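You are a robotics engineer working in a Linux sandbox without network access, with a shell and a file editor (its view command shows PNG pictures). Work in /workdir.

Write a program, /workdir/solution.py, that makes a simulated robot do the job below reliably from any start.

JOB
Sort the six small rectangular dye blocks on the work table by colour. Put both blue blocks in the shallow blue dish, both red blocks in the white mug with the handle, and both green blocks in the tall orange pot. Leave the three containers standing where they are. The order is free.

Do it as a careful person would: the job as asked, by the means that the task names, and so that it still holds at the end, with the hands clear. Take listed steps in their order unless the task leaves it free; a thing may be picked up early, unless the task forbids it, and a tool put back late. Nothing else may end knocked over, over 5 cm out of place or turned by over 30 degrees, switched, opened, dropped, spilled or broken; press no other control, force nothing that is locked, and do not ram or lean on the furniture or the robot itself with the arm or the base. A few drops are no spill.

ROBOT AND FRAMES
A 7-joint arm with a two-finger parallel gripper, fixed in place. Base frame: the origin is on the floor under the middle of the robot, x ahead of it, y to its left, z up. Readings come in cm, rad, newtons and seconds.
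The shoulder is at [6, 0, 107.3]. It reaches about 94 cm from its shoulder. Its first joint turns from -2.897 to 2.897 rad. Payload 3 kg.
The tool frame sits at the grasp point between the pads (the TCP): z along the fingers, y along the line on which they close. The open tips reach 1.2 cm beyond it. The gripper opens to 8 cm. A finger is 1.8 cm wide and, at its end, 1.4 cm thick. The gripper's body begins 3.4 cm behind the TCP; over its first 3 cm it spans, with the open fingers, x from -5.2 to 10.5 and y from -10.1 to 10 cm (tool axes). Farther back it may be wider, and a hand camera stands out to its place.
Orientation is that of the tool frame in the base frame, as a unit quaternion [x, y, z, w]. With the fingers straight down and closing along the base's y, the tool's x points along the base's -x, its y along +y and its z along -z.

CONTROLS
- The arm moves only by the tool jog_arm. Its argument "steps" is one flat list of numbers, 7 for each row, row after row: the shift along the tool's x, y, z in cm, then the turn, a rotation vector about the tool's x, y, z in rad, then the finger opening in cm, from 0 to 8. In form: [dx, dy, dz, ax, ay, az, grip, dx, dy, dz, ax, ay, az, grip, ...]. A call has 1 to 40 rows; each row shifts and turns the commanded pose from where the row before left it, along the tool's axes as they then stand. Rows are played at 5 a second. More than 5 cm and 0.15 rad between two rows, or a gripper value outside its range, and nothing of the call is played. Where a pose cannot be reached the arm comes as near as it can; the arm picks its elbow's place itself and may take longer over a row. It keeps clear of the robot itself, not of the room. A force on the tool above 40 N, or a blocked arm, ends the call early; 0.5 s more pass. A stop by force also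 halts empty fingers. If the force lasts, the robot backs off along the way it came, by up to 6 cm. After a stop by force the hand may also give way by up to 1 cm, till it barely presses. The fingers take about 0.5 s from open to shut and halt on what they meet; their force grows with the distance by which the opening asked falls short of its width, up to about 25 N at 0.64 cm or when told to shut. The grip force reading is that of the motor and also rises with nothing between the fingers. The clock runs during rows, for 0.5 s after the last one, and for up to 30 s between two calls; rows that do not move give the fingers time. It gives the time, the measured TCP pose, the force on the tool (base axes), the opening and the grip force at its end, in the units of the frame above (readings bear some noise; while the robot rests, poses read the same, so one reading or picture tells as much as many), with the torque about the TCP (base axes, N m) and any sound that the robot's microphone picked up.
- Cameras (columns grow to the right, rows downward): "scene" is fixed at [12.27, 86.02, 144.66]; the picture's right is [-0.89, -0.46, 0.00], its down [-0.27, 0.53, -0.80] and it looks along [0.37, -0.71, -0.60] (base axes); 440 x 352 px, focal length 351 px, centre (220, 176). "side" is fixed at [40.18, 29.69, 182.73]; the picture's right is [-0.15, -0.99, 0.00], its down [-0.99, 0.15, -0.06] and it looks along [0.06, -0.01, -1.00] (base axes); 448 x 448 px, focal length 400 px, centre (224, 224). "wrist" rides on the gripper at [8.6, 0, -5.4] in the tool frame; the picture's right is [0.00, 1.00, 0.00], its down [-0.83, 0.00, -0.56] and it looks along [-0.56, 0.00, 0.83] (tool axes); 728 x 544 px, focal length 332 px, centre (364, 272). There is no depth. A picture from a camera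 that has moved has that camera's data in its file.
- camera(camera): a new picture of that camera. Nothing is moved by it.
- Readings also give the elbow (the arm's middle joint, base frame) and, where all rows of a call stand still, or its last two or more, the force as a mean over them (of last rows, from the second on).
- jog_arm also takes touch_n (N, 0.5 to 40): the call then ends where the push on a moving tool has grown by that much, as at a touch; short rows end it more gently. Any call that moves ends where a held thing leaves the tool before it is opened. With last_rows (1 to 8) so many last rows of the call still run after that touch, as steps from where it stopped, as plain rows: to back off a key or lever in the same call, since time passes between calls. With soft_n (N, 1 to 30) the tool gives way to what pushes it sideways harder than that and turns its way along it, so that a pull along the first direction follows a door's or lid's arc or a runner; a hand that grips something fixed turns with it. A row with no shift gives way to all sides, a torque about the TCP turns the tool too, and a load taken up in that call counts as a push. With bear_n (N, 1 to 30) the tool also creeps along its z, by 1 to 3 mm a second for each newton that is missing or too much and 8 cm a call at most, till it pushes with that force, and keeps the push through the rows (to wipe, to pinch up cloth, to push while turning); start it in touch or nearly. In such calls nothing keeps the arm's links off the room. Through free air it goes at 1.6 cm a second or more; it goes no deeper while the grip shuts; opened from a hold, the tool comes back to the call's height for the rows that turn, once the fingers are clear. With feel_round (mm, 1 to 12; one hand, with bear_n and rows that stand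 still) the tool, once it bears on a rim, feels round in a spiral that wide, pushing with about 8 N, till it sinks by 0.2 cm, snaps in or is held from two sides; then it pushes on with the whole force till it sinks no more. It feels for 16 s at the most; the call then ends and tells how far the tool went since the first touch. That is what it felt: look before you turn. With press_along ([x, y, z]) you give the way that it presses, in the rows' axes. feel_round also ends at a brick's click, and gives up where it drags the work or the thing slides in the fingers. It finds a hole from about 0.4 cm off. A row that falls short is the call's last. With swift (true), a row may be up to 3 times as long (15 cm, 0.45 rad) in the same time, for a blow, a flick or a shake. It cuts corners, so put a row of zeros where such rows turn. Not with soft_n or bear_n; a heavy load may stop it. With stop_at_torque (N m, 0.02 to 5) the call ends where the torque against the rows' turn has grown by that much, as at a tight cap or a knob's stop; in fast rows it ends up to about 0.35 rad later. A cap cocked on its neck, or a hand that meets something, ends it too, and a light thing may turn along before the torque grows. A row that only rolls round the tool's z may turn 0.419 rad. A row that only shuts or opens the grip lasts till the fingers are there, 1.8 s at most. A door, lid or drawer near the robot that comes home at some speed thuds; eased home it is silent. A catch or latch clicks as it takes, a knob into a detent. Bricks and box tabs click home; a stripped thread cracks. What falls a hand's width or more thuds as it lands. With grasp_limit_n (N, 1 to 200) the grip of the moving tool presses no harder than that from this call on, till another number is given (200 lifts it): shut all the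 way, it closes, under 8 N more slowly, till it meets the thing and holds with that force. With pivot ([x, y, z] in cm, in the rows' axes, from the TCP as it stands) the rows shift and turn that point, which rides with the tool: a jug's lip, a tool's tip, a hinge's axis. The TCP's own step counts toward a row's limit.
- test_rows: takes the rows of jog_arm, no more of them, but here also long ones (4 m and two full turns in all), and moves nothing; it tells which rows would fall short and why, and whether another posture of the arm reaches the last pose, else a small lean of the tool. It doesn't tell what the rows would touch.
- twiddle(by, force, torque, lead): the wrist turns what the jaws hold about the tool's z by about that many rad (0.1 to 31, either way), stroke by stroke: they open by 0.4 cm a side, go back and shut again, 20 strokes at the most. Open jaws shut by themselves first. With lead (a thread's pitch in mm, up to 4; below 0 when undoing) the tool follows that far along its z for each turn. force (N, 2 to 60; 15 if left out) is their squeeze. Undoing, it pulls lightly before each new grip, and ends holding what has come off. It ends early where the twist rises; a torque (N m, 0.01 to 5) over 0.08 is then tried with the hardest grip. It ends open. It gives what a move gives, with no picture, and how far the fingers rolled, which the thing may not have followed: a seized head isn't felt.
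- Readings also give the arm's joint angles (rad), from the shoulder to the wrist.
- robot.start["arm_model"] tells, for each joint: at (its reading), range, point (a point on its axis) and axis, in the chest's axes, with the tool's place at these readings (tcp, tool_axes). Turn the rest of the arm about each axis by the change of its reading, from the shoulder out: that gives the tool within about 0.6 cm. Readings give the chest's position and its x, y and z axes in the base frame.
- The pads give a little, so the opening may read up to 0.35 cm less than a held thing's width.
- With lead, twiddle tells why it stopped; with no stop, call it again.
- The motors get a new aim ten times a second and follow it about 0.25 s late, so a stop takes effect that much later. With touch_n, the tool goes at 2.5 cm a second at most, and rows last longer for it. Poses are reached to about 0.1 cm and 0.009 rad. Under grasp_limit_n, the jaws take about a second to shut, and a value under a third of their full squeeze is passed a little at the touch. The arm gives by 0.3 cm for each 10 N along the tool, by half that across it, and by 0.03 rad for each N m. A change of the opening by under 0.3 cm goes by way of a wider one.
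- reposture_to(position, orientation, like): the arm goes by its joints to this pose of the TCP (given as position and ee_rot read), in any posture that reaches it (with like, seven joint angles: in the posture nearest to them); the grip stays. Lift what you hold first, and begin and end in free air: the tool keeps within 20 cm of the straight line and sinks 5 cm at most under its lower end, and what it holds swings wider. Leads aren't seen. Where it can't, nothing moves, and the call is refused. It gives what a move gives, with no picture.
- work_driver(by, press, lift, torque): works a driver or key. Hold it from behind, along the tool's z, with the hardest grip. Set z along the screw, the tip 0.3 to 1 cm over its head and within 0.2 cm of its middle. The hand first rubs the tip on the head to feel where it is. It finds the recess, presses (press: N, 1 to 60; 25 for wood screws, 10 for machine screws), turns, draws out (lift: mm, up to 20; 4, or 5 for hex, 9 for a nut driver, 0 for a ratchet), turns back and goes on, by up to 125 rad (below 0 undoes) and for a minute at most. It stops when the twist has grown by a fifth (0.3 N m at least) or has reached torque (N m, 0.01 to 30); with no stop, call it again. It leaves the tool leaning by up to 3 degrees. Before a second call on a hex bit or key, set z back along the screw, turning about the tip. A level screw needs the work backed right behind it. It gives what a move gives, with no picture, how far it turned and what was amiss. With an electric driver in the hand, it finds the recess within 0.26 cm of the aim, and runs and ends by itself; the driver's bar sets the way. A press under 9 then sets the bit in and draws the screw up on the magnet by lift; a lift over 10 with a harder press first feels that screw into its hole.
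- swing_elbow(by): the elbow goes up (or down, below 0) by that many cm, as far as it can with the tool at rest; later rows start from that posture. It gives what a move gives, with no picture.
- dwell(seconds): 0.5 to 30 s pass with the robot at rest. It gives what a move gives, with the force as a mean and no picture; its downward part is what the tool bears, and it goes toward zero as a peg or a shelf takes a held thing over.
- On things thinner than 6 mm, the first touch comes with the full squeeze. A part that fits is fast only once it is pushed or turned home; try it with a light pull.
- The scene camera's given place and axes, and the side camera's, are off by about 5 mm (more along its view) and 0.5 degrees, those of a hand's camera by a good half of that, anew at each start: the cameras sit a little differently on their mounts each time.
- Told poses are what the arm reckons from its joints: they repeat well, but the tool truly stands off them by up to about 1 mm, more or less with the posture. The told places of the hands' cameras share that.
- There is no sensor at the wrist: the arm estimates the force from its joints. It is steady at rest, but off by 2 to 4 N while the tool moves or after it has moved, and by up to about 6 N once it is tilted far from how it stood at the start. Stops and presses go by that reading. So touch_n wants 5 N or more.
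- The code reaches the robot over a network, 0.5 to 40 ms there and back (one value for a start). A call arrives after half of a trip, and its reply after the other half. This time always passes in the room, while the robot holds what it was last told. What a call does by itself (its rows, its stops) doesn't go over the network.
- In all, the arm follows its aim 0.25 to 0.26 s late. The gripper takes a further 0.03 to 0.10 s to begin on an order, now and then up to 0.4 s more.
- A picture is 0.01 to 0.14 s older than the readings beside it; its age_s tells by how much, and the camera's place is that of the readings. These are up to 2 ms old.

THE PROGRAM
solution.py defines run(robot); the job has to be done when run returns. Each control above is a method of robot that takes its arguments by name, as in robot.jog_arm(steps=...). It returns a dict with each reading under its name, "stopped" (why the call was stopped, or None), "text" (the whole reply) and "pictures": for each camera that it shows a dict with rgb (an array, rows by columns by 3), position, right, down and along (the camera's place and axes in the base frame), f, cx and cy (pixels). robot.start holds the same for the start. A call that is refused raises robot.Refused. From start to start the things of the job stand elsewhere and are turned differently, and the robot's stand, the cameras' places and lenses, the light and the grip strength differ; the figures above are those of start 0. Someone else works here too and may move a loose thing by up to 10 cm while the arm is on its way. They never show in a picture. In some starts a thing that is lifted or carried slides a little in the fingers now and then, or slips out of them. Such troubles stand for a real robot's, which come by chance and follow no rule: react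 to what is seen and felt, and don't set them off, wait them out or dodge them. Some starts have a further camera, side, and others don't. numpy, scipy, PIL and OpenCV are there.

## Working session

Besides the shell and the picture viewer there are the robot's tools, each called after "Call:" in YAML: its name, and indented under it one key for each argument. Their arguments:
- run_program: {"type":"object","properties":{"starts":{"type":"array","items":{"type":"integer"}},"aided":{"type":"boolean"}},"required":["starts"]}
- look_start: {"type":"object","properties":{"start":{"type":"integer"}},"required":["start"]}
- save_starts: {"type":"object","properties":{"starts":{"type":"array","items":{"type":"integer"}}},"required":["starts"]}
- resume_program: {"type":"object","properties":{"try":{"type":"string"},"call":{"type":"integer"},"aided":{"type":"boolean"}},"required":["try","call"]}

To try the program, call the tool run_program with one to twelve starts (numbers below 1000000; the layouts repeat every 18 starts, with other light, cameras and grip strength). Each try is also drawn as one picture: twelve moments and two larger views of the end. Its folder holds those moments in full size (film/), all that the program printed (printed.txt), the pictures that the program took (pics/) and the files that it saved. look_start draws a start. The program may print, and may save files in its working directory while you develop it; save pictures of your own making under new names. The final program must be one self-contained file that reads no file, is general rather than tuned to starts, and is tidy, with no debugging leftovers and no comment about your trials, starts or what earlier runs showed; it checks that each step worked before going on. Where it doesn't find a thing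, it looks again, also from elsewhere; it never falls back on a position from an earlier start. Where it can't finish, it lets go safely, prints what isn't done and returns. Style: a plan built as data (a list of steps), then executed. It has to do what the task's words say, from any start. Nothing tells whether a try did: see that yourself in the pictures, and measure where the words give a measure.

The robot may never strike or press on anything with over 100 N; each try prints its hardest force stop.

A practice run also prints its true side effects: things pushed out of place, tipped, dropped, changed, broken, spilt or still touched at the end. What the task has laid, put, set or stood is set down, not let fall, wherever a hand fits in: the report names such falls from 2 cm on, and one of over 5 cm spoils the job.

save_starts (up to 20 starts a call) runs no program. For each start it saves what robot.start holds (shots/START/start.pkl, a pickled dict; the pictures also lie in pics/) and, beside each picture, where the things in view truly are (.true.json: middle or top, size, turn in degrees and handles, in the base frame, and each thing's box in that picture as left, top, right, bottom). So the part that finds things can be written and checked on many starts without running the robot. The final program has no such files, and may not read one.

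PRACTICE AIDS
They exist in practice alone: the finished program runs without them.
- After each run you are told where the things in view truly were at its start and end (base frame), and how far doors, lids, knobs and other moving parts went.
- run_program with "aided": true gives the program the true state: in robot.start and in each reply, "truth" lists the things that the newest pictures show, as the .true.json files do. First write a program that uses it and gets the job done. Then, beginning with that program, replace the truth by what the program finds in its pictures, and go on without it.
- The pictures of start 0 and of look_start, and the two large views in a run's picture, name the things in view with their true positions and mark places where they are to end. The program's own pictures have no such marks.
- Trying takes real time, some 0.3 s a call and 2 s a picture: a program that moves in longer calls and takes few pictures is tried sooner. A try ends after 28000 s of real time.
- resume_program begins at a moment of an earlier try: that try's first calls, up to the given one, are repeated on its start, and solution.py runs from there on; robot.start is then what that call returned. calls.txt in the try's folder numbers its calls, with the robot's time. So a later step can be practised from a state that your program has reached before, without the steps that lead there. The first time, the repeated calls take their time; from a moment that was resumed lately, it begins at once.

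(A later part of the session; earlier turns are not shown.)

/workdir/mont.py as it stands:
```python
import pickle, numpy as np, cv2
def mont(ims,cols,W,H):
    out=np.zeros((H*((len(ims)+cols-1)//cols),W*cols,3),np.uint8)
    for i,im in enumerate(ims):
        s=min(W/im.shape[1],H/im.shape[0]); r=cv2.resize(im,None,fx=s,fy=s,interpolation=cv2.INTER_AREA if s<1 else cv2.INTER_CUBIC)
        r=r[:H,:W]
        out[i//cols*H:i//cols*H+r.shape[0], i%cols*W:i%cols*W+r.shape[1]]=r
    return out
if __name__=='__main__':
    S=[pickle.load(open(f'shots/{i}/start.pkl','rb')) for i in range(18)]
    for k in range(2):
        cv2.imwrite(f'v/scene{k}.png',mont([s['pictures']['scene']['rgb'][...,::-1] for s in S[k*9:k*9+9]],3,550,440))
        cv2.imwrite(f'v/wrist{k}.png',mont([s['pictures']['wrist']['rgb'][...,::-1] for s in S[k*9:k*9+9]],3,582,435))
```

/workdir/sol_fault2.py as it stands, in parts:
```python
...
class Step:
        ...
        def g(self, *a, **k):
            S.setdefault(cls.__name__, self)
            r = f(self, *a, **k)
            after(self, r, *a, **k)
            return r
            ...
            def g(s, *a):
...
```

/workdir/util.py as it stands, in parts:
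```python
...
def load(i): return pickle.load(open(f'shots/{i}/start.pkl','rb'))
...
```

Call:
run_program:
  starts: [306,307,308,309,310,312]

```text
start 306: the program ran to its end; ended at 453 s after 288 calls; force stops 0; side effects: none; picture: runs/025_start306/film.png
truly, at the start (base frame, cm): dye block middle [36.9, 44.5, 76.6], turned 27.0 degrees; white mug middle [50.1, 49.6, 80.7], turned -32.0 degrees; dye block middle [64.3, 24.1, 76.6], turned -142.0 degrees; dye block middle [45.7, 34.9, 76.6], turned -118.0 degrees; wax cube dish middle [70.0, 34.6, 77.1], turned -45.0 degrees; dye block middle [74.7, 23.6, 76.6], turned 131.0 degrees; dye block middle [59.4, 40.2, 76.6], turned -6.0 degrees; tool pot middle [80.2, 10.5, 81.8], turned 104.0 degrees; dye block middle [34.7, 49.9, 76.6], turned -45.0 degrees
truly, at the end (base frame, cm): dye block middle [49.1, 50.2, 78.4], turned 14.0 degrees; white mug middle [50.1, 49.6, 80.7], turned -32.0 degrees; dye block middle [49.0, 50.1, 77.2], turned -166.0 degrees; dye block middle [68.8, 36.6, 77.0], turned -67.0 degrees; wax cube dish middle [70.0, 34.6, 77.1], turned -45.0 degrees; dye block middle [71.2, 32.7, 77.0], turned 122.0 degrees; dye block middle [80.0, 10.6, 77.2], turned 11.0 degrees; tool pot middle [80.2, 10.5, 81.8], turned 104.0 degrees; dye block middle [80.2, 10.5, 78.4], turned -28.0 degrees; scouring sponge middle [111.7, 9.9, 77.6]; stain remover spray trigger middle [118.7, 0.6, 94.0], turned to -0.0 degrees (shut 0.0, open 20.0); paper towel middle [90.8, 42.2, 76.0], its own corners [[76.0, 43.8, 76.0], [89.2, 27.4, 76.0], [105.5, 40.6, 76.0], [92.4, 56.9, 76.0]], 100% lying open
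truly, parts that move: stain remover spray trigger turns from 0 (shut) to 20 (open) degrees: -0 at the start, -0 to -0 on the way, -0 at the end
All six blocks are sorted

start 307: the program ran to its end; ended at 469 s after 299 calls; force stops 0; side effects: none; picture: runs/025_start307/film.png
truly, at the start (base frame, cm): dye block middle [39.9, 48.8, 76.6], turned 115.0 degrees; white mug middle [56.3, 41.6, 80.7], turned -73.0 degrees; dye block middle [63.9, 16.8, 76.6], turned 141.0 degrees; dye block middle [38.4, 34.2, 76.6], turned 1.0 degrees; wax cube dish middle [69.0, 26.3, 77.1], turned -58.0 degrees; dye block middle [65.6, 10.0, 76.6], turned -165.0 degrees; dye block middle [51.4, 22.4, 76.6], turned -2.0 degrees; tool pot middle [78.8, 15.0, 81.8], turned 95.0 degrees; dye block middle [31.5, 44.6, 76.6], turned -79.0 degrees
truly, at the end (base frame, cm): dye block middle [55.8, 43.4, 78.4], turned 105.0 degrees; white mug middle [56.3, 41.6, 80.7], turned -73.0 degrees; dye block middle [55.9, 42.7, 77.2], turned -166.0 degrees; dye block middle [66.6, 26.4, 77.0], turned -4.0 degrees; wax cube dish middle [69.0, 26.3, 77.1], turned -58.0 degrees; dye block middle [71.3, 26.3, 77.0], turned -174.0 degrees; dye block middle [77.0, 6.4, 77.2], turned -11.0 degrees; tool pot middle [77.0, 6.3, 81.8], turned 92.0 degrees; dye block middle [77.0, 6.3, 78.4], turned -71.0 degrees; scouring sponge middle [108.2, 6.4, 77.6]; stain remover spray trigger middle [115.1, -2.9, 94.0], turned to -0.0 degrees (shut 0.0, open 20.0); paper towel middle [87.2, 38.6, 76.0], its own corners [[72.5, 40.2, 76.0], [85.6, 23.9, 76.0], [102.0, 37.0, 76.0], [88.8, 53.4, 76.0]], 100% lying open; stain remover spray middle [118.1, -2.1, 87.2], turned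 15.0 degrees
truly, parts that move: stain remover spray trigger turns from 0 (shut) to 20 (open) degrees: -0 at the start, -0 to -0 on the way, -0 at the end
All six blocks are sorted

start 308: the program ran to its end; ended at 445 s after 279 calls; force stops 0; side effects: none; picture: runs/025_start308/film.png
truly, at the start (base frame, cm): dye block middle [47.1, 2.4, 76.6], turned -90.0 degrees; white mug middle [62.7, 6.7, 80.7], turned 42.0 degrees; dye block middle [52.6, -31.2, 76.6], turned 57.0 degrees; dye block middle [48.3, -9.6, 76.6], turned 25.0 degrees; wax cube dish middle [64.0, -20.0, 77.1], turned -90.0 degrees; dye block middle [54.6, -43.8, 76.6], turned 75.0 degrees; dye block middle [51.0, -15.0, 76.6], turned -90.0 degrees; tool pot middle [65.9, -36.5, 81.8], turned -63.0 degrees; dye block middle [47.6, 8.5, 76.6], turned -107.0 degrees
truly, at the end (base frame, cm): dye block middle [61.9, 5.9, 78.4], turned -100.0 degrees; white mug middle [62.7, 6.7, 80.7], turned 42.0 degrees; dye block middle [61.9, 5.9, 77.2], turned 101.0 degrees; dye block middle [62.9, -21.9, 77.0], turned 55.0 degrees; wax cube dish middle [64.0, -20.0, 77.1], turned -90.0 degrees; dye block middle [65.2, -18.0, 77.0], turned 66.0 degrees; dye block middle [65.9, -36.5, 77.2], turned -88.0 degrees; tool pot middle [65.9, -36.4, 81.8], turned -64.0 degrees; dye block middle [65.8, -36.4, 78.4], turned -118.0 degrees; scouring sponge middle [76.0, -67.0, 77.6]; paper towel middle [84.0, -29.4, 76.0], its own corners [[74.7, -17.8, 76.0], [72.4, -38.7, 76.0], [93.3, -40.9, 76.0], [95.6, -20.1, 76.0]], 100% lying open; small dosing cup middle [95.8, -56.1, 78.2], turned -150.0 degrees; bamboo skewer middle [100.9, -30.2, 87.0], turned -150.0 degrees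; silicone mat middle [97.4, -50.2, 76.1], turned -150.0 degrees; stain remover spray middle [77.0, -80.0, 87.2], turned -30.0 degrees; round cork trivet middle [93.9, -65.4, 76.5], turned -150.0 degrees
All six blocks are sorted

start 309: the program ran to its end; ended at 476 s after 291 calls; force stops 0; side effects: none; picture: runs/025_start309/film.png
truly, at the start (base frame, cm): dye block middle [39.1, 49.6, 76.6], turned 175.0 degrees; white mug middle [53.8, 50.8, 80.7], turned -45.0 degrees; dye block middle [69.1, 25.0, 76.6], turned -98.0 degrees; dye block middle [45.4, 44.5, 76.6], turned -166.0 degrees; wax cube dish middle [66.5, 38.2, 77.1], turned -45.0 degrees; dye block middle [74.0, 14.6, 76.6], turned -138.0 degrees; dye block middle [51.5, 31.3, 76.6], turned 121.0 degrees; tool pot middle [81.9, 20.9, 81.8], turned 8.0 degrees; dye block middle [47.2, 64.8, 76.6], turned -28.0 degrees
truly, at the end (base frame, cm): dye block middle [53.0, 51.6, 78.4], turned 162.0 degrees; white mug middle [53.8, 50.8, 80.7], turned -45.0 degrees; dye block middle [53.0, 51.6, 77.2], turned -109.0 degrees; dye block middle [68.7, 38.2, 77.0], turned -164.0 degrees; wax cube dish middle [66.5, 38.2, 77.1], turned -45.0 degrees; dye block middle [64.2, 38.1, 77.0], turned 167.0 degrees; dye block middle [82.0, 20.9, 77.2], turned 109.0 degrees; tool pot middle [81.9, 20.9, 81.8], turned 8.0 degrees; dye block middle [82.0, 20.9, 78.4], turned -18.0 degrees; scouring sponge middle [108.2, 13.4, 77.6]; paper towel middle [87.2, 45.7, 76.0], its own corners [[72.5, 47.3, 76.0], [85.6, 30.9, 76.0], [102.0, 44.1, 76.0], [88.8, 60.5, 76.0]], 100% lying open; stain remover spray middle [118.1, 4.9, 87.2], turned 15.0 degrees
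All six blocks are sorted

start 310: the program ran to its end; ended at 563 s after 347 calls; force stops 0; side effects: none; picture: runs/025_start310/film.png
truly, at the start (base frame, cm): dye block middle [39.7, 42.6, 76.6], turned -41.0 degrees; white mug middle [47.8, 46.1, 80.7], turned -39.0 degrees; dye block middle [55.9, 16.6, 76.6], turned -58.0 degrees; dye block middle [44.1, 31.3, 76.6], turned -63.0 degrees; wax cube dish middle [66.5, 30.4, 77.1], turned -35.0 degrees; dye block middle [68.7, 5.5, 76.6], turned 97.0 degrees; dye block middle [51.8, 30.5, 76.6], turned 18.0 degrees; tool pot middle [79.8, 15.8, 81.8], turned -39.0 degrees; dye block middle [38.4, 55.4, 76.6], turned -83.0 degrees
truly, at the end (base frame, cm): dye block middle [45.6, 45.7, 78.3], turned -53.0 degrees; white mug middle [47.8, 46.1, 80.7], turned -39.0 degrees; dye block middle [47.0, 46.8, 77.2], turned -77.0 degrees; dye block middle [67.6, 28.5, 77.0], turned -69.0 degrees; wax cube dish middle [66.5, 30.4, 77.1], turned -35.0 degrees; dye block middle [65.3, 32.5, 77.0], turned 111.0 degrees; dye block middle [79.8, 15.7, 77.2], turned 14.0 degrees; tool pot middle [79.8, 15.8, 81.8], turned -39.0 degrees; dye block middle [80.6, 15.0, 78.4], turned 127.0 degrees; stain remover spray trigger middle [111.6, 0.7, 94.0], turned to -0.0 degrees (shut 0.0, open 20.0); scouring sponge middle [104.6, 9.9, 77.6]; stain remover spray middle [114.6, 1.5, 87.2], turned 15.0 degrees; paper towel middle [83.7, 42.2, 76.0], its own corners [[68.9, 43.8, 76.0], [82.1, 27.4, 76.0], [98.4, 40.6, 76.0], [85.3, 57.0, 76.0]], 100% lying open; small dosing cup middle [110.9, 31.7, 78.2], turned -105.0 degrees
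truly, parts that move: stain remover spray trigger turns from 0 (shut) to 20 (open) degrees: -0 at the start, -0 to -0 on the way, -0 at the end
Setback in fetch: the blue block slipped out of the fingers
Setback in fetch: the blue block slipped out of the fingers
All six blocks are sorted

start 312: the program ran to its end; ended at 481 s after 302 calls; force stops 0; side effects: none; picture: runs/025_start312/film.png
truly, at the start (base frame, cm): dye block middle [31.7, 40.7, 76.6], turned -22.0 degrees; white mug middle [41.1, 57.8, 80.7], turned 45.0 degrees; dye block middle [51.0, 21.7, 76.6], turned -164.0 degrees; dye block middle [47.1, 41.3, 76.6], turned -113.0 degrees; wax cube dish middle [72.1, 26.3, 77.1], turned -135.0 degrees; dye block middle [59.6, 27.6, 76.6], turned -154.0 degrees; dye block middle [47.0, 28.9, 76.6], turned 26.0 degrees; tool pot middle [75.0, 11.1, 81.8], turned -131.0 degrees; dye block middle [26.7, 46.6, 76.6], turned 84.0 degrees
truly, at the end (base frame, cm): dye block middle [40.4, 56.9, 78.4], turned 13.0 degrees; white mug middle [41.1, 57.8, 80.7], turned 45.0 degrees; dye block middle [40.4, 57.0, 77.2], turned -167.0 degrees; dye block middle [69.8, 26.2, 77.0], turned -4.0 degrees; wax cube dish middle [72.1, 26.3, 77.1], turned -135.0 degrees; dye block middle [74.2, 27.4, 77.0], turned -154.0 degrees; dye block middle [75.2, 11.1, 77.2], turned 22.0 degrees; tool pot middle [75.0, 11.1, 81.8], turned -131.0 degrees; dye block middle [74.9, 11.2, 78.4], turned 84.0 degrees; stain remover spray trigger middle [111.6, 0.6, 94.0], turned to -0.0 degrees (shut 0.0, open 20.0); scouring sponge middle [104.7, 9.9, 77.6]; paper towel middle [83.7, 42.2, 76.0], its own corners [[68.9, 43.8, 76.0], [82.1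, 27.4, 76.0], [98.5, 40.6, 76.0], [85.3, 56.9, 76.0]], 100% lying open; stain remover spray middle [114.6, 1.4, 87.2], turned 15.0 degrees; small dosing cup middle [110.9, 31.6, 78.2], turned -105.0 degrees; silicone mat middle [107.9, 36.9, 76.1], turned -105.0 degrees; bamboo skewer middle [96.3, 53.5, 87.0], turned -105.0 degrees
truly, parts that move: stain remover spray trigger turns from 0 (shut) to 20 (open) degrees: -0 at the start, -0 to -0 on the way, -0 at the end
All six blocks are sorted
```

View /workdir/runs/025_start307/film.png

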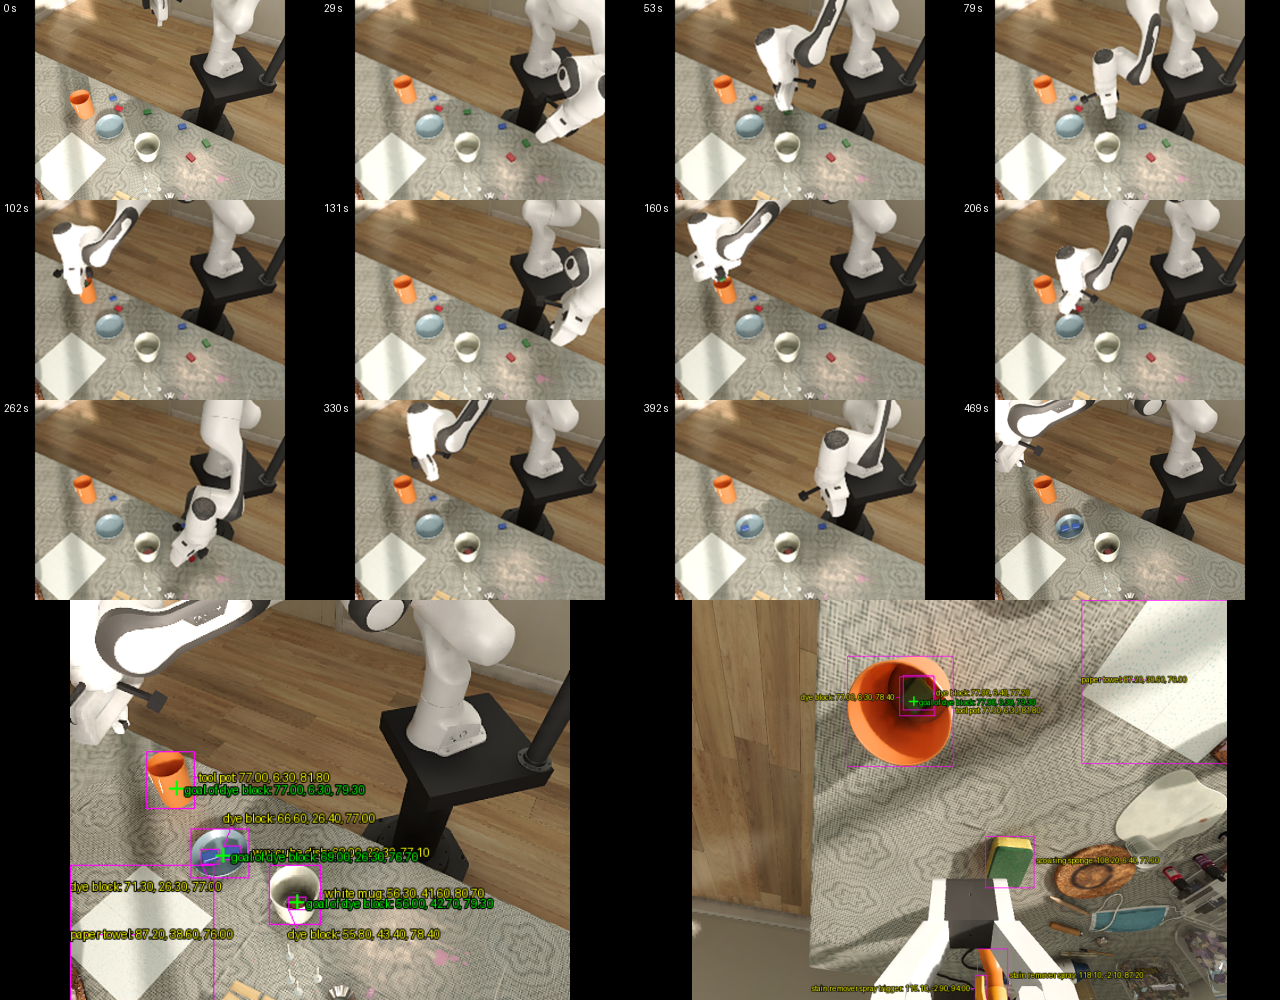

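View /workdir/runs/025_start310/film.png

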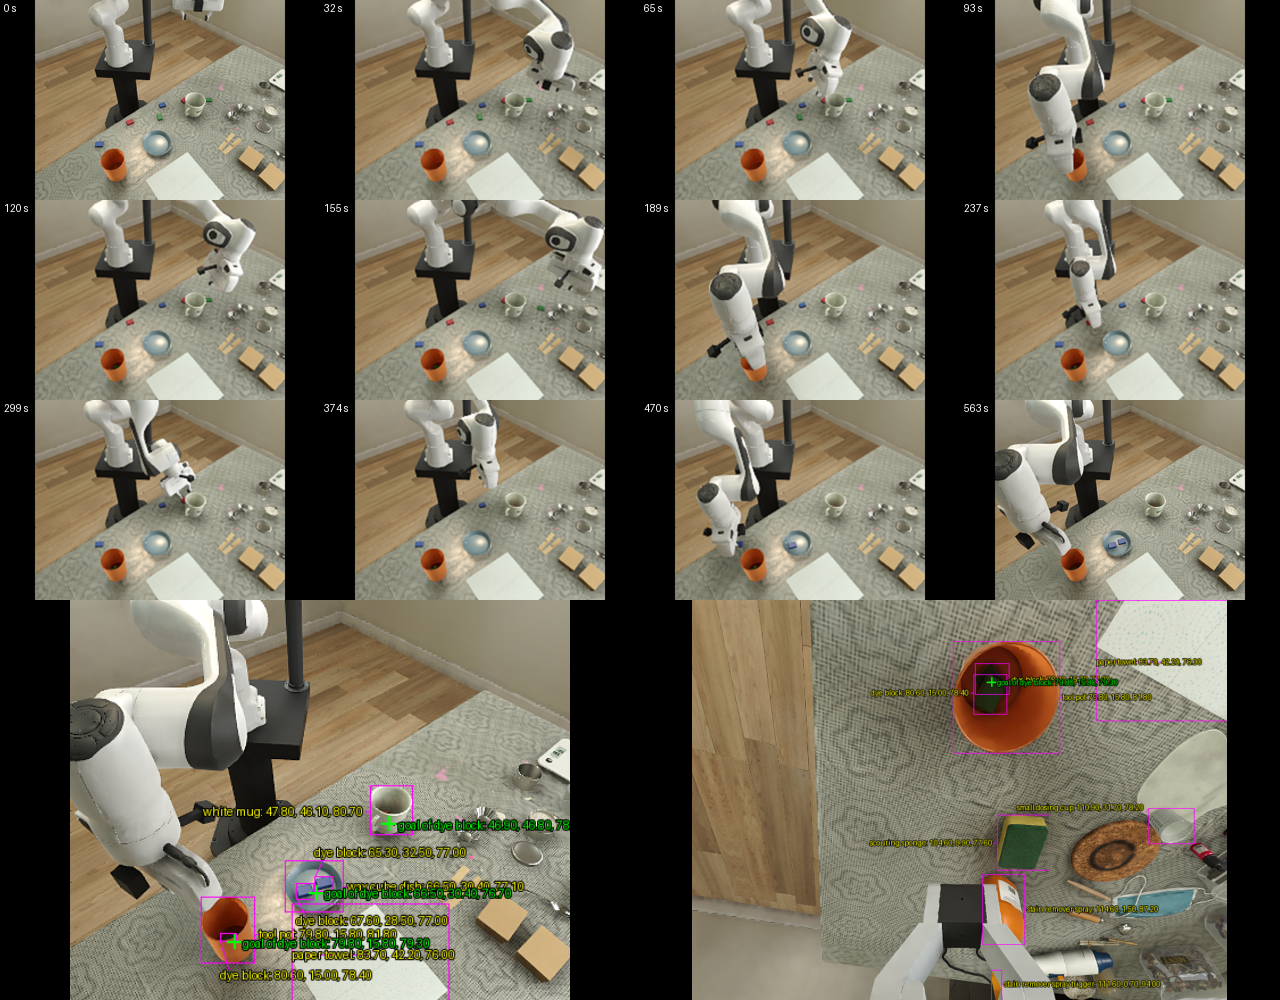

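```bash
cd /workdir && head -5 runs/025_start310/calls.txt | cut -c1-250; wc -l runs/025_start310/calls.txt; sed -n 215,300p runs/025_start310/calls.txt | cut -c1-130
```

```text
1 3.4 s jog_arm
2 3.5 s camera
3 5.6 s jog_arm
4 5.7 s camera
5 7.9 s jog_arm
347 runs/025_start310/calls.txt
215 355.6 s jog_arm
216 355.6 s camera
217 358.2 s jog_arm
218 358.2 s camera
219 360.8 s jog_arm
220 360.9 s camera
221 363.4 s jog_arm
222 363.5 s camera
223 365.6 s jog_arm
224 365.7 s camera
225 369.7 s jog_arm
226 370.6 s swing_elbow
227 370.6 s camera
228 372.2 s test_rows
229 374.5 s jog_arm
230 374.5 s camera
231 381.4 s jog_arm
232 381.4 s camera
233 383.9 s jog_arm
234 385.7 s jog_arm
235 386.6 s jog_arm
236 387.8 s jog_arm
237 388.5 s jog_arm
238 390.3 s jog_arm
239 392.0 s test_rows
240 395.5 s jog_arm
241 395.6 s camera
242 401.1 s jog_arm
243 401.1 s camera
244 403.2 s jog_arm
245 406.7 s jog_arm
246 408.0 s jog_arm
247 409.3 s jog_arm
248 410.6 s jog_arm
249 411.6 s jog_arm
250 413.9 s jog_arm
251 414.0 s camera
252 419.9 s jog_arm
253 419.9 s camera
254 422.5 s jog_arm
255 422.5 s camera
256 425.1 s jog_arm
257 425.1 s camera
258 427.7 s jog_arm
259 427.7 s camera
260 429.9 s jog_arm
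261 429.9 s camera
262 434.0 s jog_arm
263 434.0 s camera
264 435.5 s test_rows
265 438.2 s jog_arm
266 438.3 s camera
267 445.2 s jog_arm
268 445.2 s camera
269 447.5 s jog_arm
270 449.2 s jog_arm
271 450.2 s jog_arm
272 451.3 s jog_arm
273 452.1 s jog_arm
274 454.1 s jog_arm
275 454.8 s jog_arm
276 457.0 s jog_arm
277 457.0 s camera
278 458.9 s jog_arm
279 458.9 s camera
280 460.4 s test_rows
281 462.7 s jog_arm
282 462.7 s camera
283 469.6 s jog_arm
284 469.6 s camera
285 471.9 s jog_arm
286 473.7 s jog_arm
287 474.6 s jog_arm
288 475.8 s jog_arm
289 476.5 s jog_arm
290 478.7 s jog_arm
291 479.4 s jog_arm
292 481.6 s jog_arm
293 481.6 s camera
294 483.5 s jog_arm
295 483.6 s camera
296 485.1 s test_rows
297 487.4 s jog_arm
298 487.4 s camera
299 494.4 s jog_arm
300 494.4 s camera
```

```bash
cd /workdir && python3 - <<'EOF'
import cv2,json
from mont import mont
ids=(268,277,284,293,300,307)
import glob,os
ims=[]
for i in ids:
    f=f'runs/025_start310/pics/{i:03d}_wrist.png'
    if not os.path.exists(f):
        f=min(glob.glob('runs/025_start310/pics/*_wrist.png'),key=lambda g:abs(int(g.split('/')[-1].split('_')[0])-i))
    im=cv2.imread(f); cv2.putText(im,f.split('/')[-1],(10,30),0,1,(0,0,255),2); ims.append(im)
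    print(f,json.load(open(f[:-3]+'json')).get('position'))
cv2.imwrite('v/t16.png',mont(ims,3,520,390))
EOF
cat runs/025_start310/printed.txt; sed -n 300,315p runs/025_start310/calls.txt
```

```text
runs/025_start310/pics/267_wrist.png [47.71, 23.44, 86.72]
runs/025_start310/pics/277_wrist.png [70.62, 20.41, 96.25]
runs/025_start310/pics/287_wrist.png [66.36, 30.46, 100.36]
runs/025_start310/pics/292_wrist.png [57.89, 8.3, 100.41]
runs/025_start310/pics/300_wrist.png [68.55, 5.51, 103.37]
runs/025_start310/pics/306_wrist.png [69.78, -3.5, 85.91]
Setback in fetch: the blue block slipped out of the fingers
Setback in fetch: the blue block slipped out of the fingers
All six blocks are sorted
300 494.4 s camera
301 496.7 s jog_arm
302 498.4 s jog_arm
303 499.4 s jog_arm
304 500.5 s jog_arm
305 501.2 s jog_arm
306 503.0 s jog_arm
307 504.6 s test_rows
308 508.1 s jog_arm
309 508.1 s camera
310 509.8 s test_rows
311 512.0 s jog_arm
312 512.0 s camera
313 517.5 s jog_arm
314 517.5 s camera
315 519.6 s jog_arm
```

View /workdir/v/t16.png

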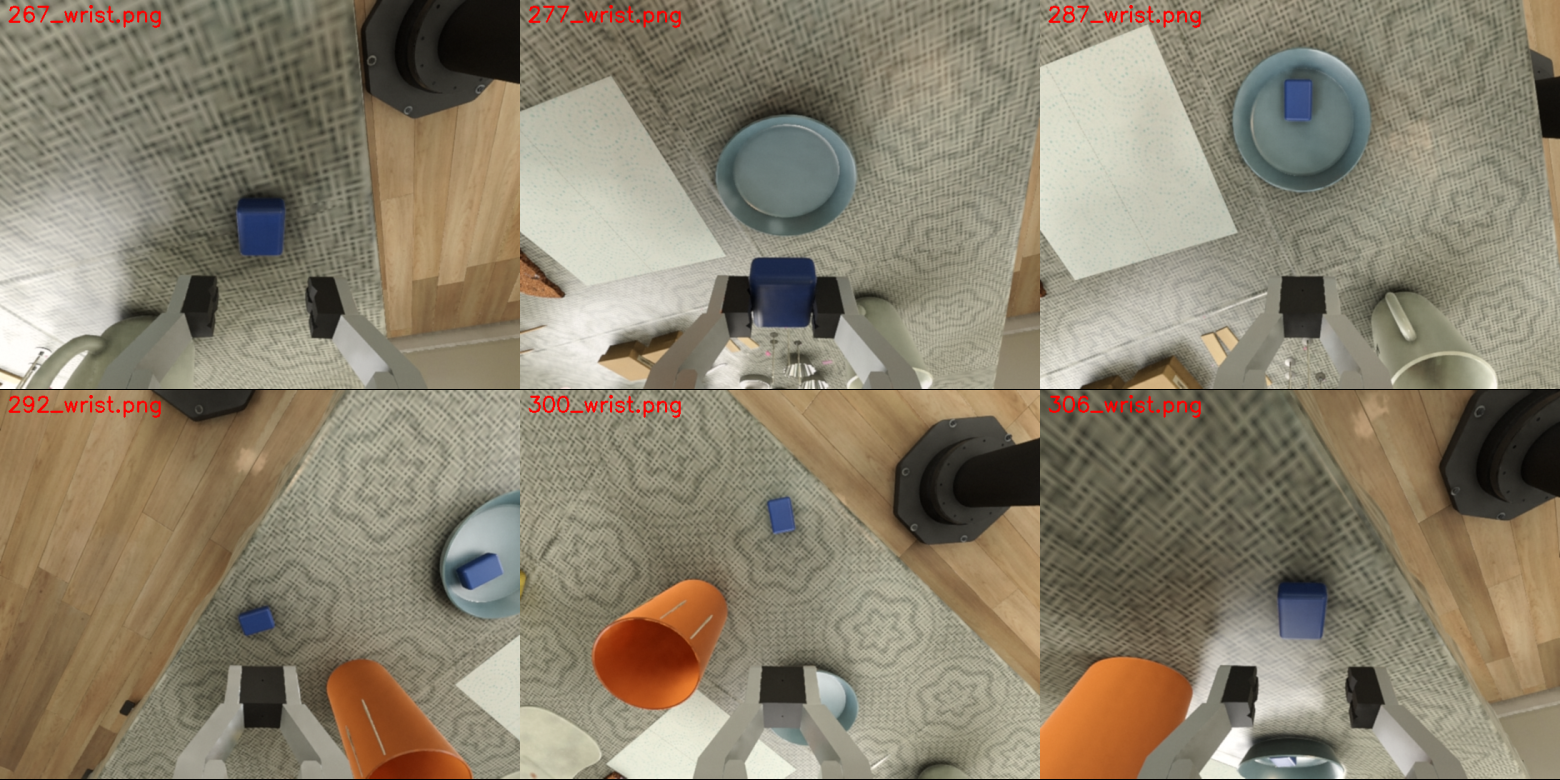

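```bash
cd /workdir && python3 - <<'EOF'
import cv2,json,glob
from mont import mont
fs=sorted(glob.glob('runs/025_start310/pics/*_wrist.png'),key=lambda g:int(g.split('/')[-1].split('_')[0]))
fs=[f for f in fs if int(f.split('/')[-1].split('_')[0])>306][:9]
ims=[]
for f in fs:
    im=cv2.imread(f); cv2.putText(im,f.split('/')[-1],(10,30),0,1,(0,0,255),2); ims.append(im)
cv2.imwrite('v/t16.png',mont(ims,3,440,330))
EOF
```

```text
(no output)
```

View /workdir/v/t16.png

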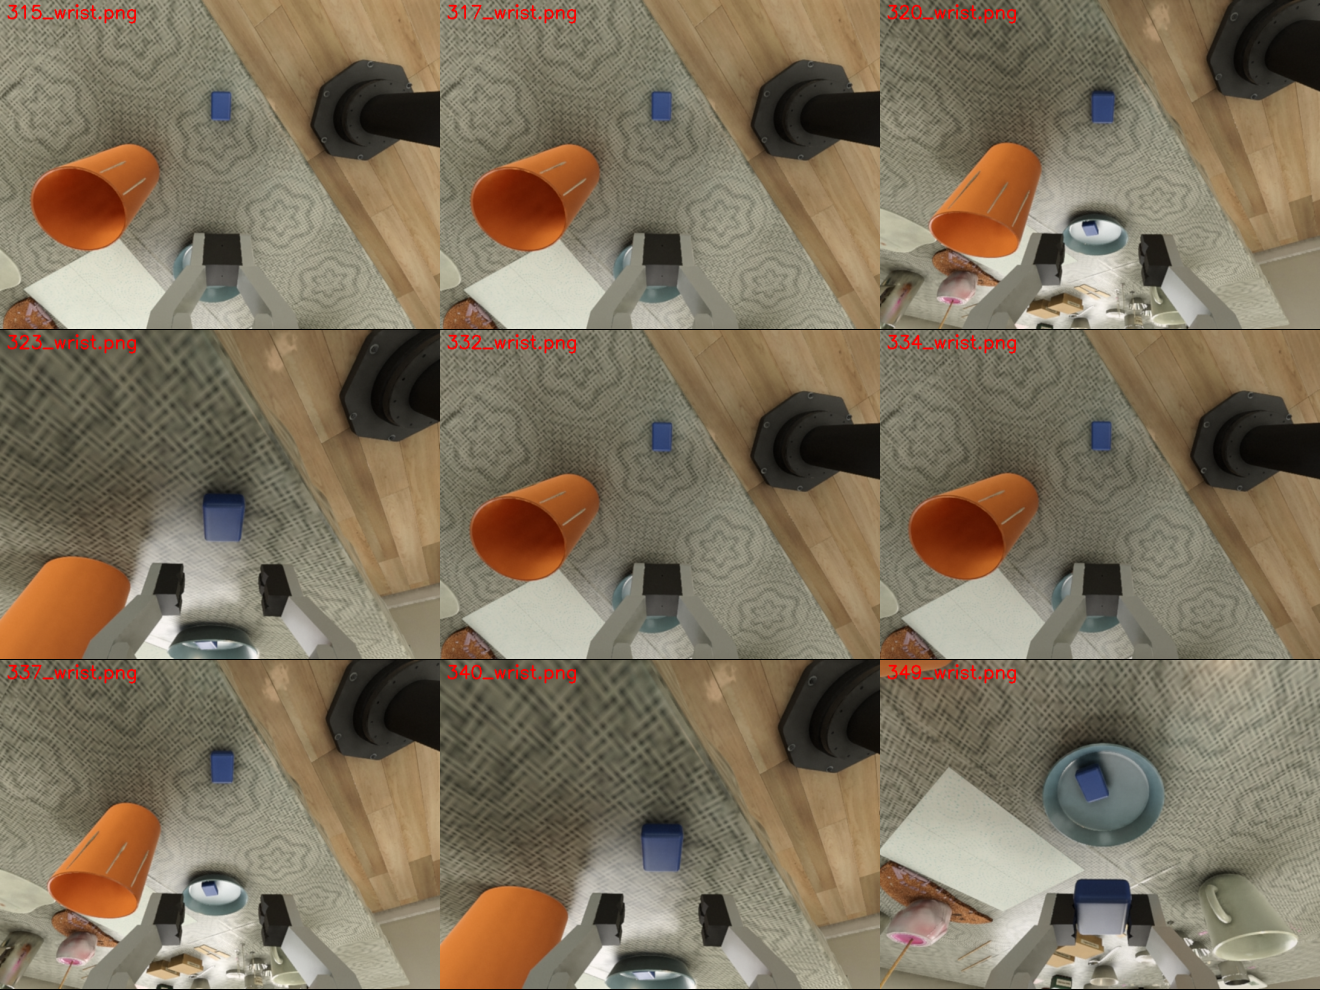

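Call:
run_program:
  starts: [313,314,315,316,317]

```text
start 313: the program ran to its end; ended at 461 s after 285 calls; force stops 0; side effects: none; picture: runs/026_start313/film.png
truly, at the start (base frame, cm): dye block middle [33.1, 40.9, 76.6], turned -82.0 degrees; white mug middle [51.8, 45.6, 80.7], turned -57.0 degrees; dye block middle [54.3, 25.2, 76.6], turned 53.0 degrees; dye block middle [42.2, 39.5, 76.6], turned 114.0 degrees; wax cube dish middle [62.9, 34.6, 77.1], turned -45.0 degrees; dye block middle [61.8, 14.3, 76.6], turned -71.0 degrees; dye block middle [48.2, 27.7, 76.6], turned 175.0 degrees; tool pot middle [68.9, 22.5, 81.8], turned -44.0 degrees; dye block middle [38.0, 49.3, 76.6], turned -33.0 degrees
truly, at the end (base frame, cm): dye block middle [51.2, 46.6, 78.4], turned -90.0 degrees; white mug middle [51.8, 45.6, 80.7], turned -57.0 degrees; dye block middle [51.2, 46.3, 77.2], turned 90.0 degrees; dye block middle [65.1, 33.4, 77.0], turned -115.0 degrees; wax cube dish middle [62.9, 34.6, 77.1], turned -45.0 degrees; dye block middle [61.6, 34.6, 77.0], turned -95.0 degrees; dye block middle [68.9, 22.6, 77.2], turned 153.0 degrees; tool pot middle [68.9, 22.5, 81.8], turned -44.0 degrees; dye block middle [68.9, 22.6, 78.4], turned -26.0 degrees; paper towel middle [83.7, 42.2, 76.0], its own corners [[68.9, 43.8, 76.0], [82.1, 27.4, 76.0], [98.5, 40.6, 76.0], [85.3, 56.9, 76.0]], 100% lying open; scouring sponge middle [104.7, 9.9, 77.6]; small dosing cup middle [110.9, 31.6, 78.2], turned -105.0 degrees; silicone mat middle [107.9, 36.9, 76.1], turned -105.0 degrees; silicone flower mould middle [96.7, 54.0, 79.6], turned -105.0 degrees; broken cork trivet middle [94.8, 51.9, 76.3], turned -105.0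 degrees
All six blocks are sorted

start 314: the program ran to its end; ended at 479 s after 289 calls; force stops 0; side effects: none; picture: runs/026_start314/film.png
truly, at the start (base frame, cm): dye block middle [40.5, 44.9, 76.6], turned 13.0 degrees; white mug middle [50.3, 47.3, 80.7], turned -45.0 degrees; dye block middle [53.9, 23.1, 76.6], turned -17.0 degrees; dye block middle [39.7, 38.2, 76.6], turned 121.0 degrees; wax cube dish middle [60.7, 33.9, 77.1], turned 47.0 degrees; dye block middle [59.7, 16.0, 76.6], turned 16.0 degrees; dye block middle [42.1, 30.1, 76.6], turned 36.0 degrees; tool pot middle [76.2, 21.3, 81.8], turned -91.0 degrees; dye block middle [43.6, 53.8, 76.6], turned -24.0 degrees
truly, at the end (base frame, cm): dye block middle [48.7, 48.0, 78.4], turned 22.0 degrees; white mug middle [50.3, 47.3, 80.7], turned -45.0 degrees; dye block middle [49.0, 47.5, 77.2], turned -38.0 degrees; dye block middle [59.4, 33.9, 77.0], turned 85.0 degrees; wax cube dish middle [60.7, 33.9, 77.1], turned 47.0 degrees; dye block middle [63.1, 33.8, 77.0], turned 5.0 degrees; dye block middle [76.3, 21.2, 77.2], turned 21.0 degrees; tool pot middle [76.1, 21.3, 81.8], turned -91.0 degrees; dye block middle [75.3, 22.4, 78.4], turned -29.0 degrees; scouring sponge middle [104.7, 9.9, 77.6]; stain remover spray trigger middle [111.6, 0.6, 94.0], turned to -0.0 degrees (shut 0.0, open 20.0); paper towel middle [83.7, 42.2, 76.0], its own corners [[68.9, 43.8, 76.0], [82.1, 27.4, 76.0], [98.5, 40.6, 76.0], [85.3, 56.9, 76.0]], 100% lying open; stain remover spray middle [114.6, 1.4, 87.2], turned 15.0 degrees; small dosing cup middle [110.9, 31.6, 78.2], turned -105.0 degrees; silicone mat middle [107.9, 36.9, 76.1], turned -105.0 degrees
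truly, parts that move: stain remover spray trigger turns from 0 (shut) to 20 (open) degrees: -0 at the start, -0 to -0 on the way, -0 at the end
All six blocks are sorted

start 315: the program ran to its end; ended at 492 s after 306 calls; force stops 0; side effects: none; picture: runs/026_start315/film.png
truly, at the start (base frame, cm): dye block middle [32.1, 42.9, 76.6], turned 146.0 degrees; white mug middle [51.2, 48.7, 80.7], turned 143.0 degrees; dye block middle [55.8, 19.4, 76.6], turned 151.0 degrees; dye block middle [44.0, 41.3, 76.6], turned 83.0 degrees; wax cube dish middle [63.4, 30.5, 77.1], turned -27.0 degrees; dye block middle [73.4, 13.0, 76.6], turned 136.0 degrees; dye block middle [48.4, 30.2, 76.6], turned -48.0 degrees; tool pot middle [77.8, 22.6, 81.8], turned -45.0 degrees; dye block middle [32.5, 52.3, 76.6], turned -88.0 degrees
truly, at the end (base frame, cm): dye block middle [52.0, 48.0, 78.4], turned 160.0 degrees; white mug middle [51.2, 48.7, 80.7], turned 143.0 degrees; dye block middle [52.1, 48.0, 77.2], turned 180.0 degrees; dye block middle [63.4, 32.9, 77.0], turned 102.0 degrees; wax cube dish middle [63.4, 30.5, 77.1], turned -27.0 degrees; dye block middle [62.2, 28.5, 77.0], turned 153.0 degrees; dye block middle [77.8, 22.6, 77.2], turned -68.0 degrees; tool pot middle [77.8, 22.6, 81.8], turned -45.0 degrees; dye block middle [77.8, 22.6, 78.4], turned -78.0 degrees; scouring sponge middle [104.7, 9.9, 77.6]; paper towel middle [83.7, 42.2, 76.0], its own corners [[68.9, 43.8, 76.0], [82.1, 27.4, 76.0], [98.5, 40.6, 76.0], [85.3, 56.9, 76.0]], 100% lying open; small dosing cup middle [110.9, 31.6, 78.2], turned -105.0 degrees; stain remover spray middle [114.6, 1.4, 87.2], turned 15.0 degrees; silicone mat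 middle [107.9, 36.9, 76.1], turned -105.0 degrees
Setback in fetch: the red block slipped out of the fingers
All six blocks are sorted

start 316: the program ran to its end; ended at 462 s after 290 calls; force stops 0; side effects: none; picture: runs/026_start316/film.png
truly, at the start (base frame, cm): dye block middle [50.7, -5.7, 76.6], turned -52.0 degrees; white mug middle [61.4, 4.8, 80.7], turned -57.0 degrees; dye block middle [58.3, -36.2, 76.6], turned 64.0 degrees; dye block middle [52.3, -12.4, 76.6], turned -68.0 degrees; wax cube dish middle [64.0, -25.0, 77.1], turned -90.0 degrees; dye block middle [46.7, -37.8, 76.6], turned 73.0 degrees; dye block middle [48.1, -24.0, 76.6], turned -175.0 degrees; tool pot middle [54.9, -48.6, 81.8], turned -127.0 degrees; dye block middle [48.6, 5.0, 76.6], turned 5.0 degrees
truly, at the end (base frame, cm): dye block middle [60.8, 5.7, 78.4], turned -90.0 degrees; white mug middle [61.4, 4.8, 80.7], turned -57.0 degrees; dye block middle [60.8, 5.8, 77.2], turned 89.0 degrees; dye block middle [65.2, -27.0, 77.0], turned -70.0 degrees; wax cube dish middle [64.0, -25.0, 77.1], turned -90.0 degrees; dye block middle [64.0, -22.7, 77.0], turned 91.0 degrees; dye block middle [54.8, -48.6, 77.2], turned 168.0 degrees; tool pot middle [54.9, -48.6, 81.8], turned -127.0 degrees; dye block middle [54.9, -48.6, 78.4], turned 20.0 degrees; stain remover spray trigger middle [74.3, -83.5, 94.0], turned to -0.0 degrees (shut 0.0, open 20.0); scouring sponge middle [76.0, -72.0, 77.6]; paper towel middle [84.0, -34.4, 76.0], its own corners [[74.7, -22.8, 76.0], [72.4, -43.7, 76.0], [93.3, -45.9, 76.0], [95.6, -25.1, 76.0]], 100% lying open; stain remover spray middle [77.0, -85.0, 87.2], turned -30.0 degrees; small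 dosing cup middle [95.8, -61.1, 78.2], turned -150.0 degrees; silicone mat middle [97.4, -55.2, 76.1], turned -150.0 degrees
truly, parts that move: stain remover spray trigger turns from 0 (shut) to 20 (open) degrees: -0 at the start, -0 to -0 on the way, -0 at the end
All six blocks are sorted

start 317: the program ran to its end; ended at 467 s after 290 calls; force stops 0; side effects: none; picture: runs/026_start317/film.png
truly, at the start (base frame, cm): dye block middle [42.6, 56.0, 76.6], turned -56.0 degrees; white mug middle [53.8, 46.5, 80.7], turned 35.0 degrees; dye block middle [58.1, 31.9, 76.6], turned -31.0 degrees; dye block middle [35.3, 44.1, 76.6], turned 132.0 degrees; wax cube dish middle [66.5, 38.2, 77.1], turned -45.0 degrees; dye block middle [69.6, 24.2, 76.6], turned 146.0 degrees; dye block middle [48.0, 34.0, 76.6], turned 50.0 degrees; tool pot middle [79.2, 18.0, 81.8], turned 13.0 degrees; dye block middle [36.0, 54.2, 76.6], turned -117.0 degrees
truly, at the end (base frame, cm): dye block middle [53.2, 46.8, 78.4], turned -104.0 degrees; white mug middle [53.8, 46.5, 80.7], turned 35.0 degrees; dye block middle [52.9, 45.8, 77.2], turned -12.0 degrees; dye block middle [65.3, 40.1, 77.0], turned 126.0 degrees; wax cube dish middle [66.5, 38.2, 77.1], turned -45.0 degrees; dye block middle [68.5, 37.0, 77.0], turned 147.0 degrees; dye block middle [77.0, 12.8, 77.2], turned 35.0 degrees; tool pot middle [77.0, 12.8, 81.8], turned 15.0 degrees; dye block middle [77.1, 12.9, 78.4], turned -146.0 degrees; stain remover spray trigger middle [115.1, 4.2, 94.0], turned to -0.0 degrees (shut 0.0, open 20.0); scouring sponge middle [108.2, 13.4, 77.6]; paper towel middle [87.2, 45.7, 76.0], its own corners [[72.5, 47.3, 76.0], [85.6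, 30.9, 76.0], [102.0, 44.1, 76.0], [88.8, 60.5, 76.0]], 100% lying open; stain remover spray middle [118.1, 4.9, 87.2], turned 15.0 degrees
truly, parts that move: stain remover spray trigger turns from 0 (shut) to 20 (open) degrees: -0 at the start, -0 to -0 on the way, -0 at the end
All six blocks are sorted
```

View /workdir/runs/026_start317/film.png

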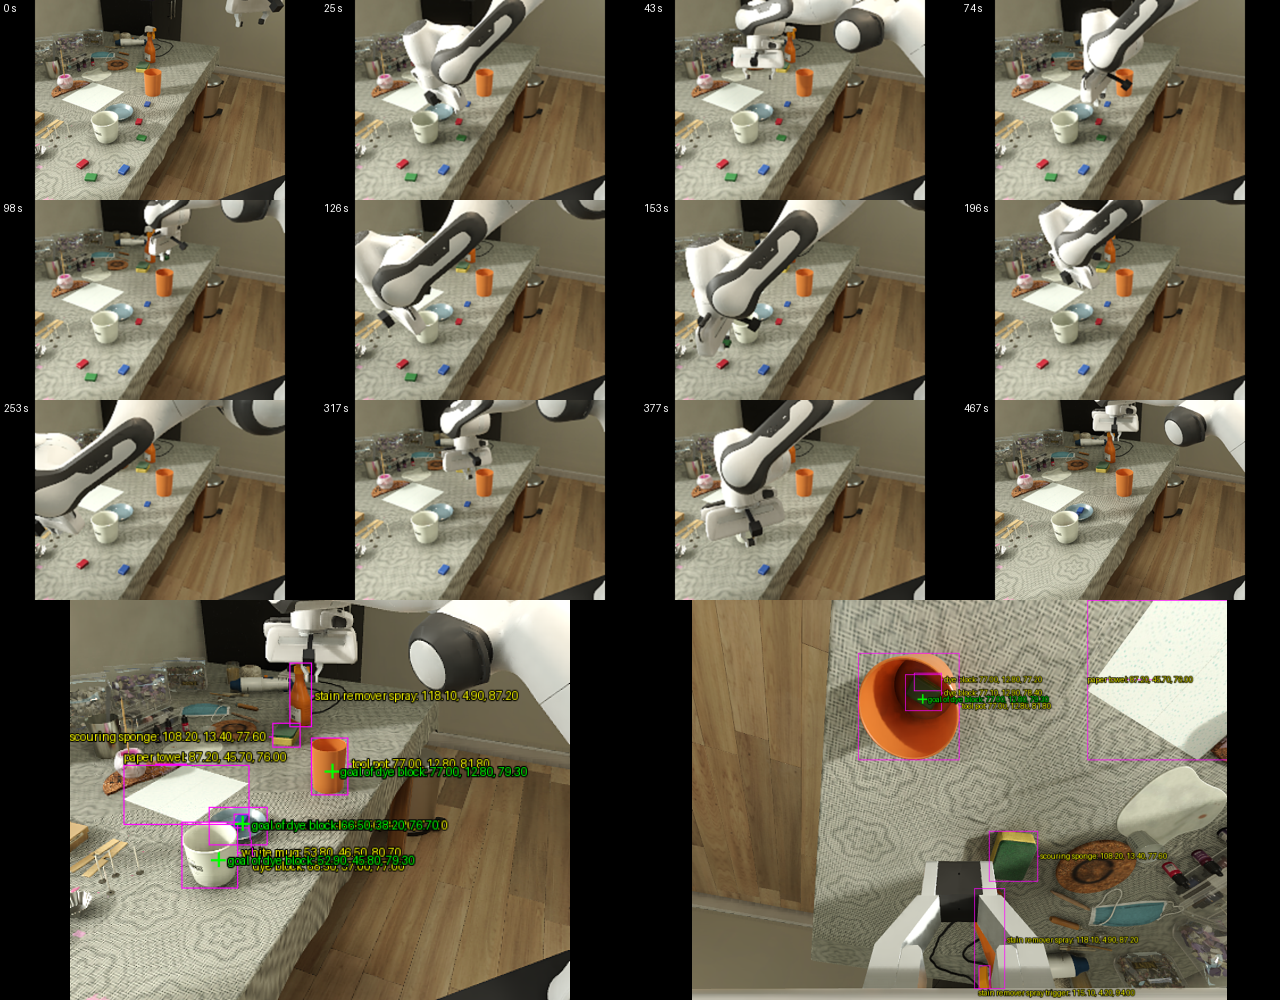

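```bash
cd /workdir && md5sum solution.py runs/02[3-6]_start*/solution.py | awk '{print $1}' | uniq -c; grep -n -i "open(\|truth\|debug\|pickle\|json" solution.py; cat runs/02[3-6]_start*/printed.txt | sort | uniq -c
```

```text
     19 ac6b32374c8b85679716fca7d24f21e2
     18 All six blocks are sorted
      2 Setback in fetch: the blue block slipped out of the fingers
      1 Setback in fetch: the red block slipped out of the fingers
```

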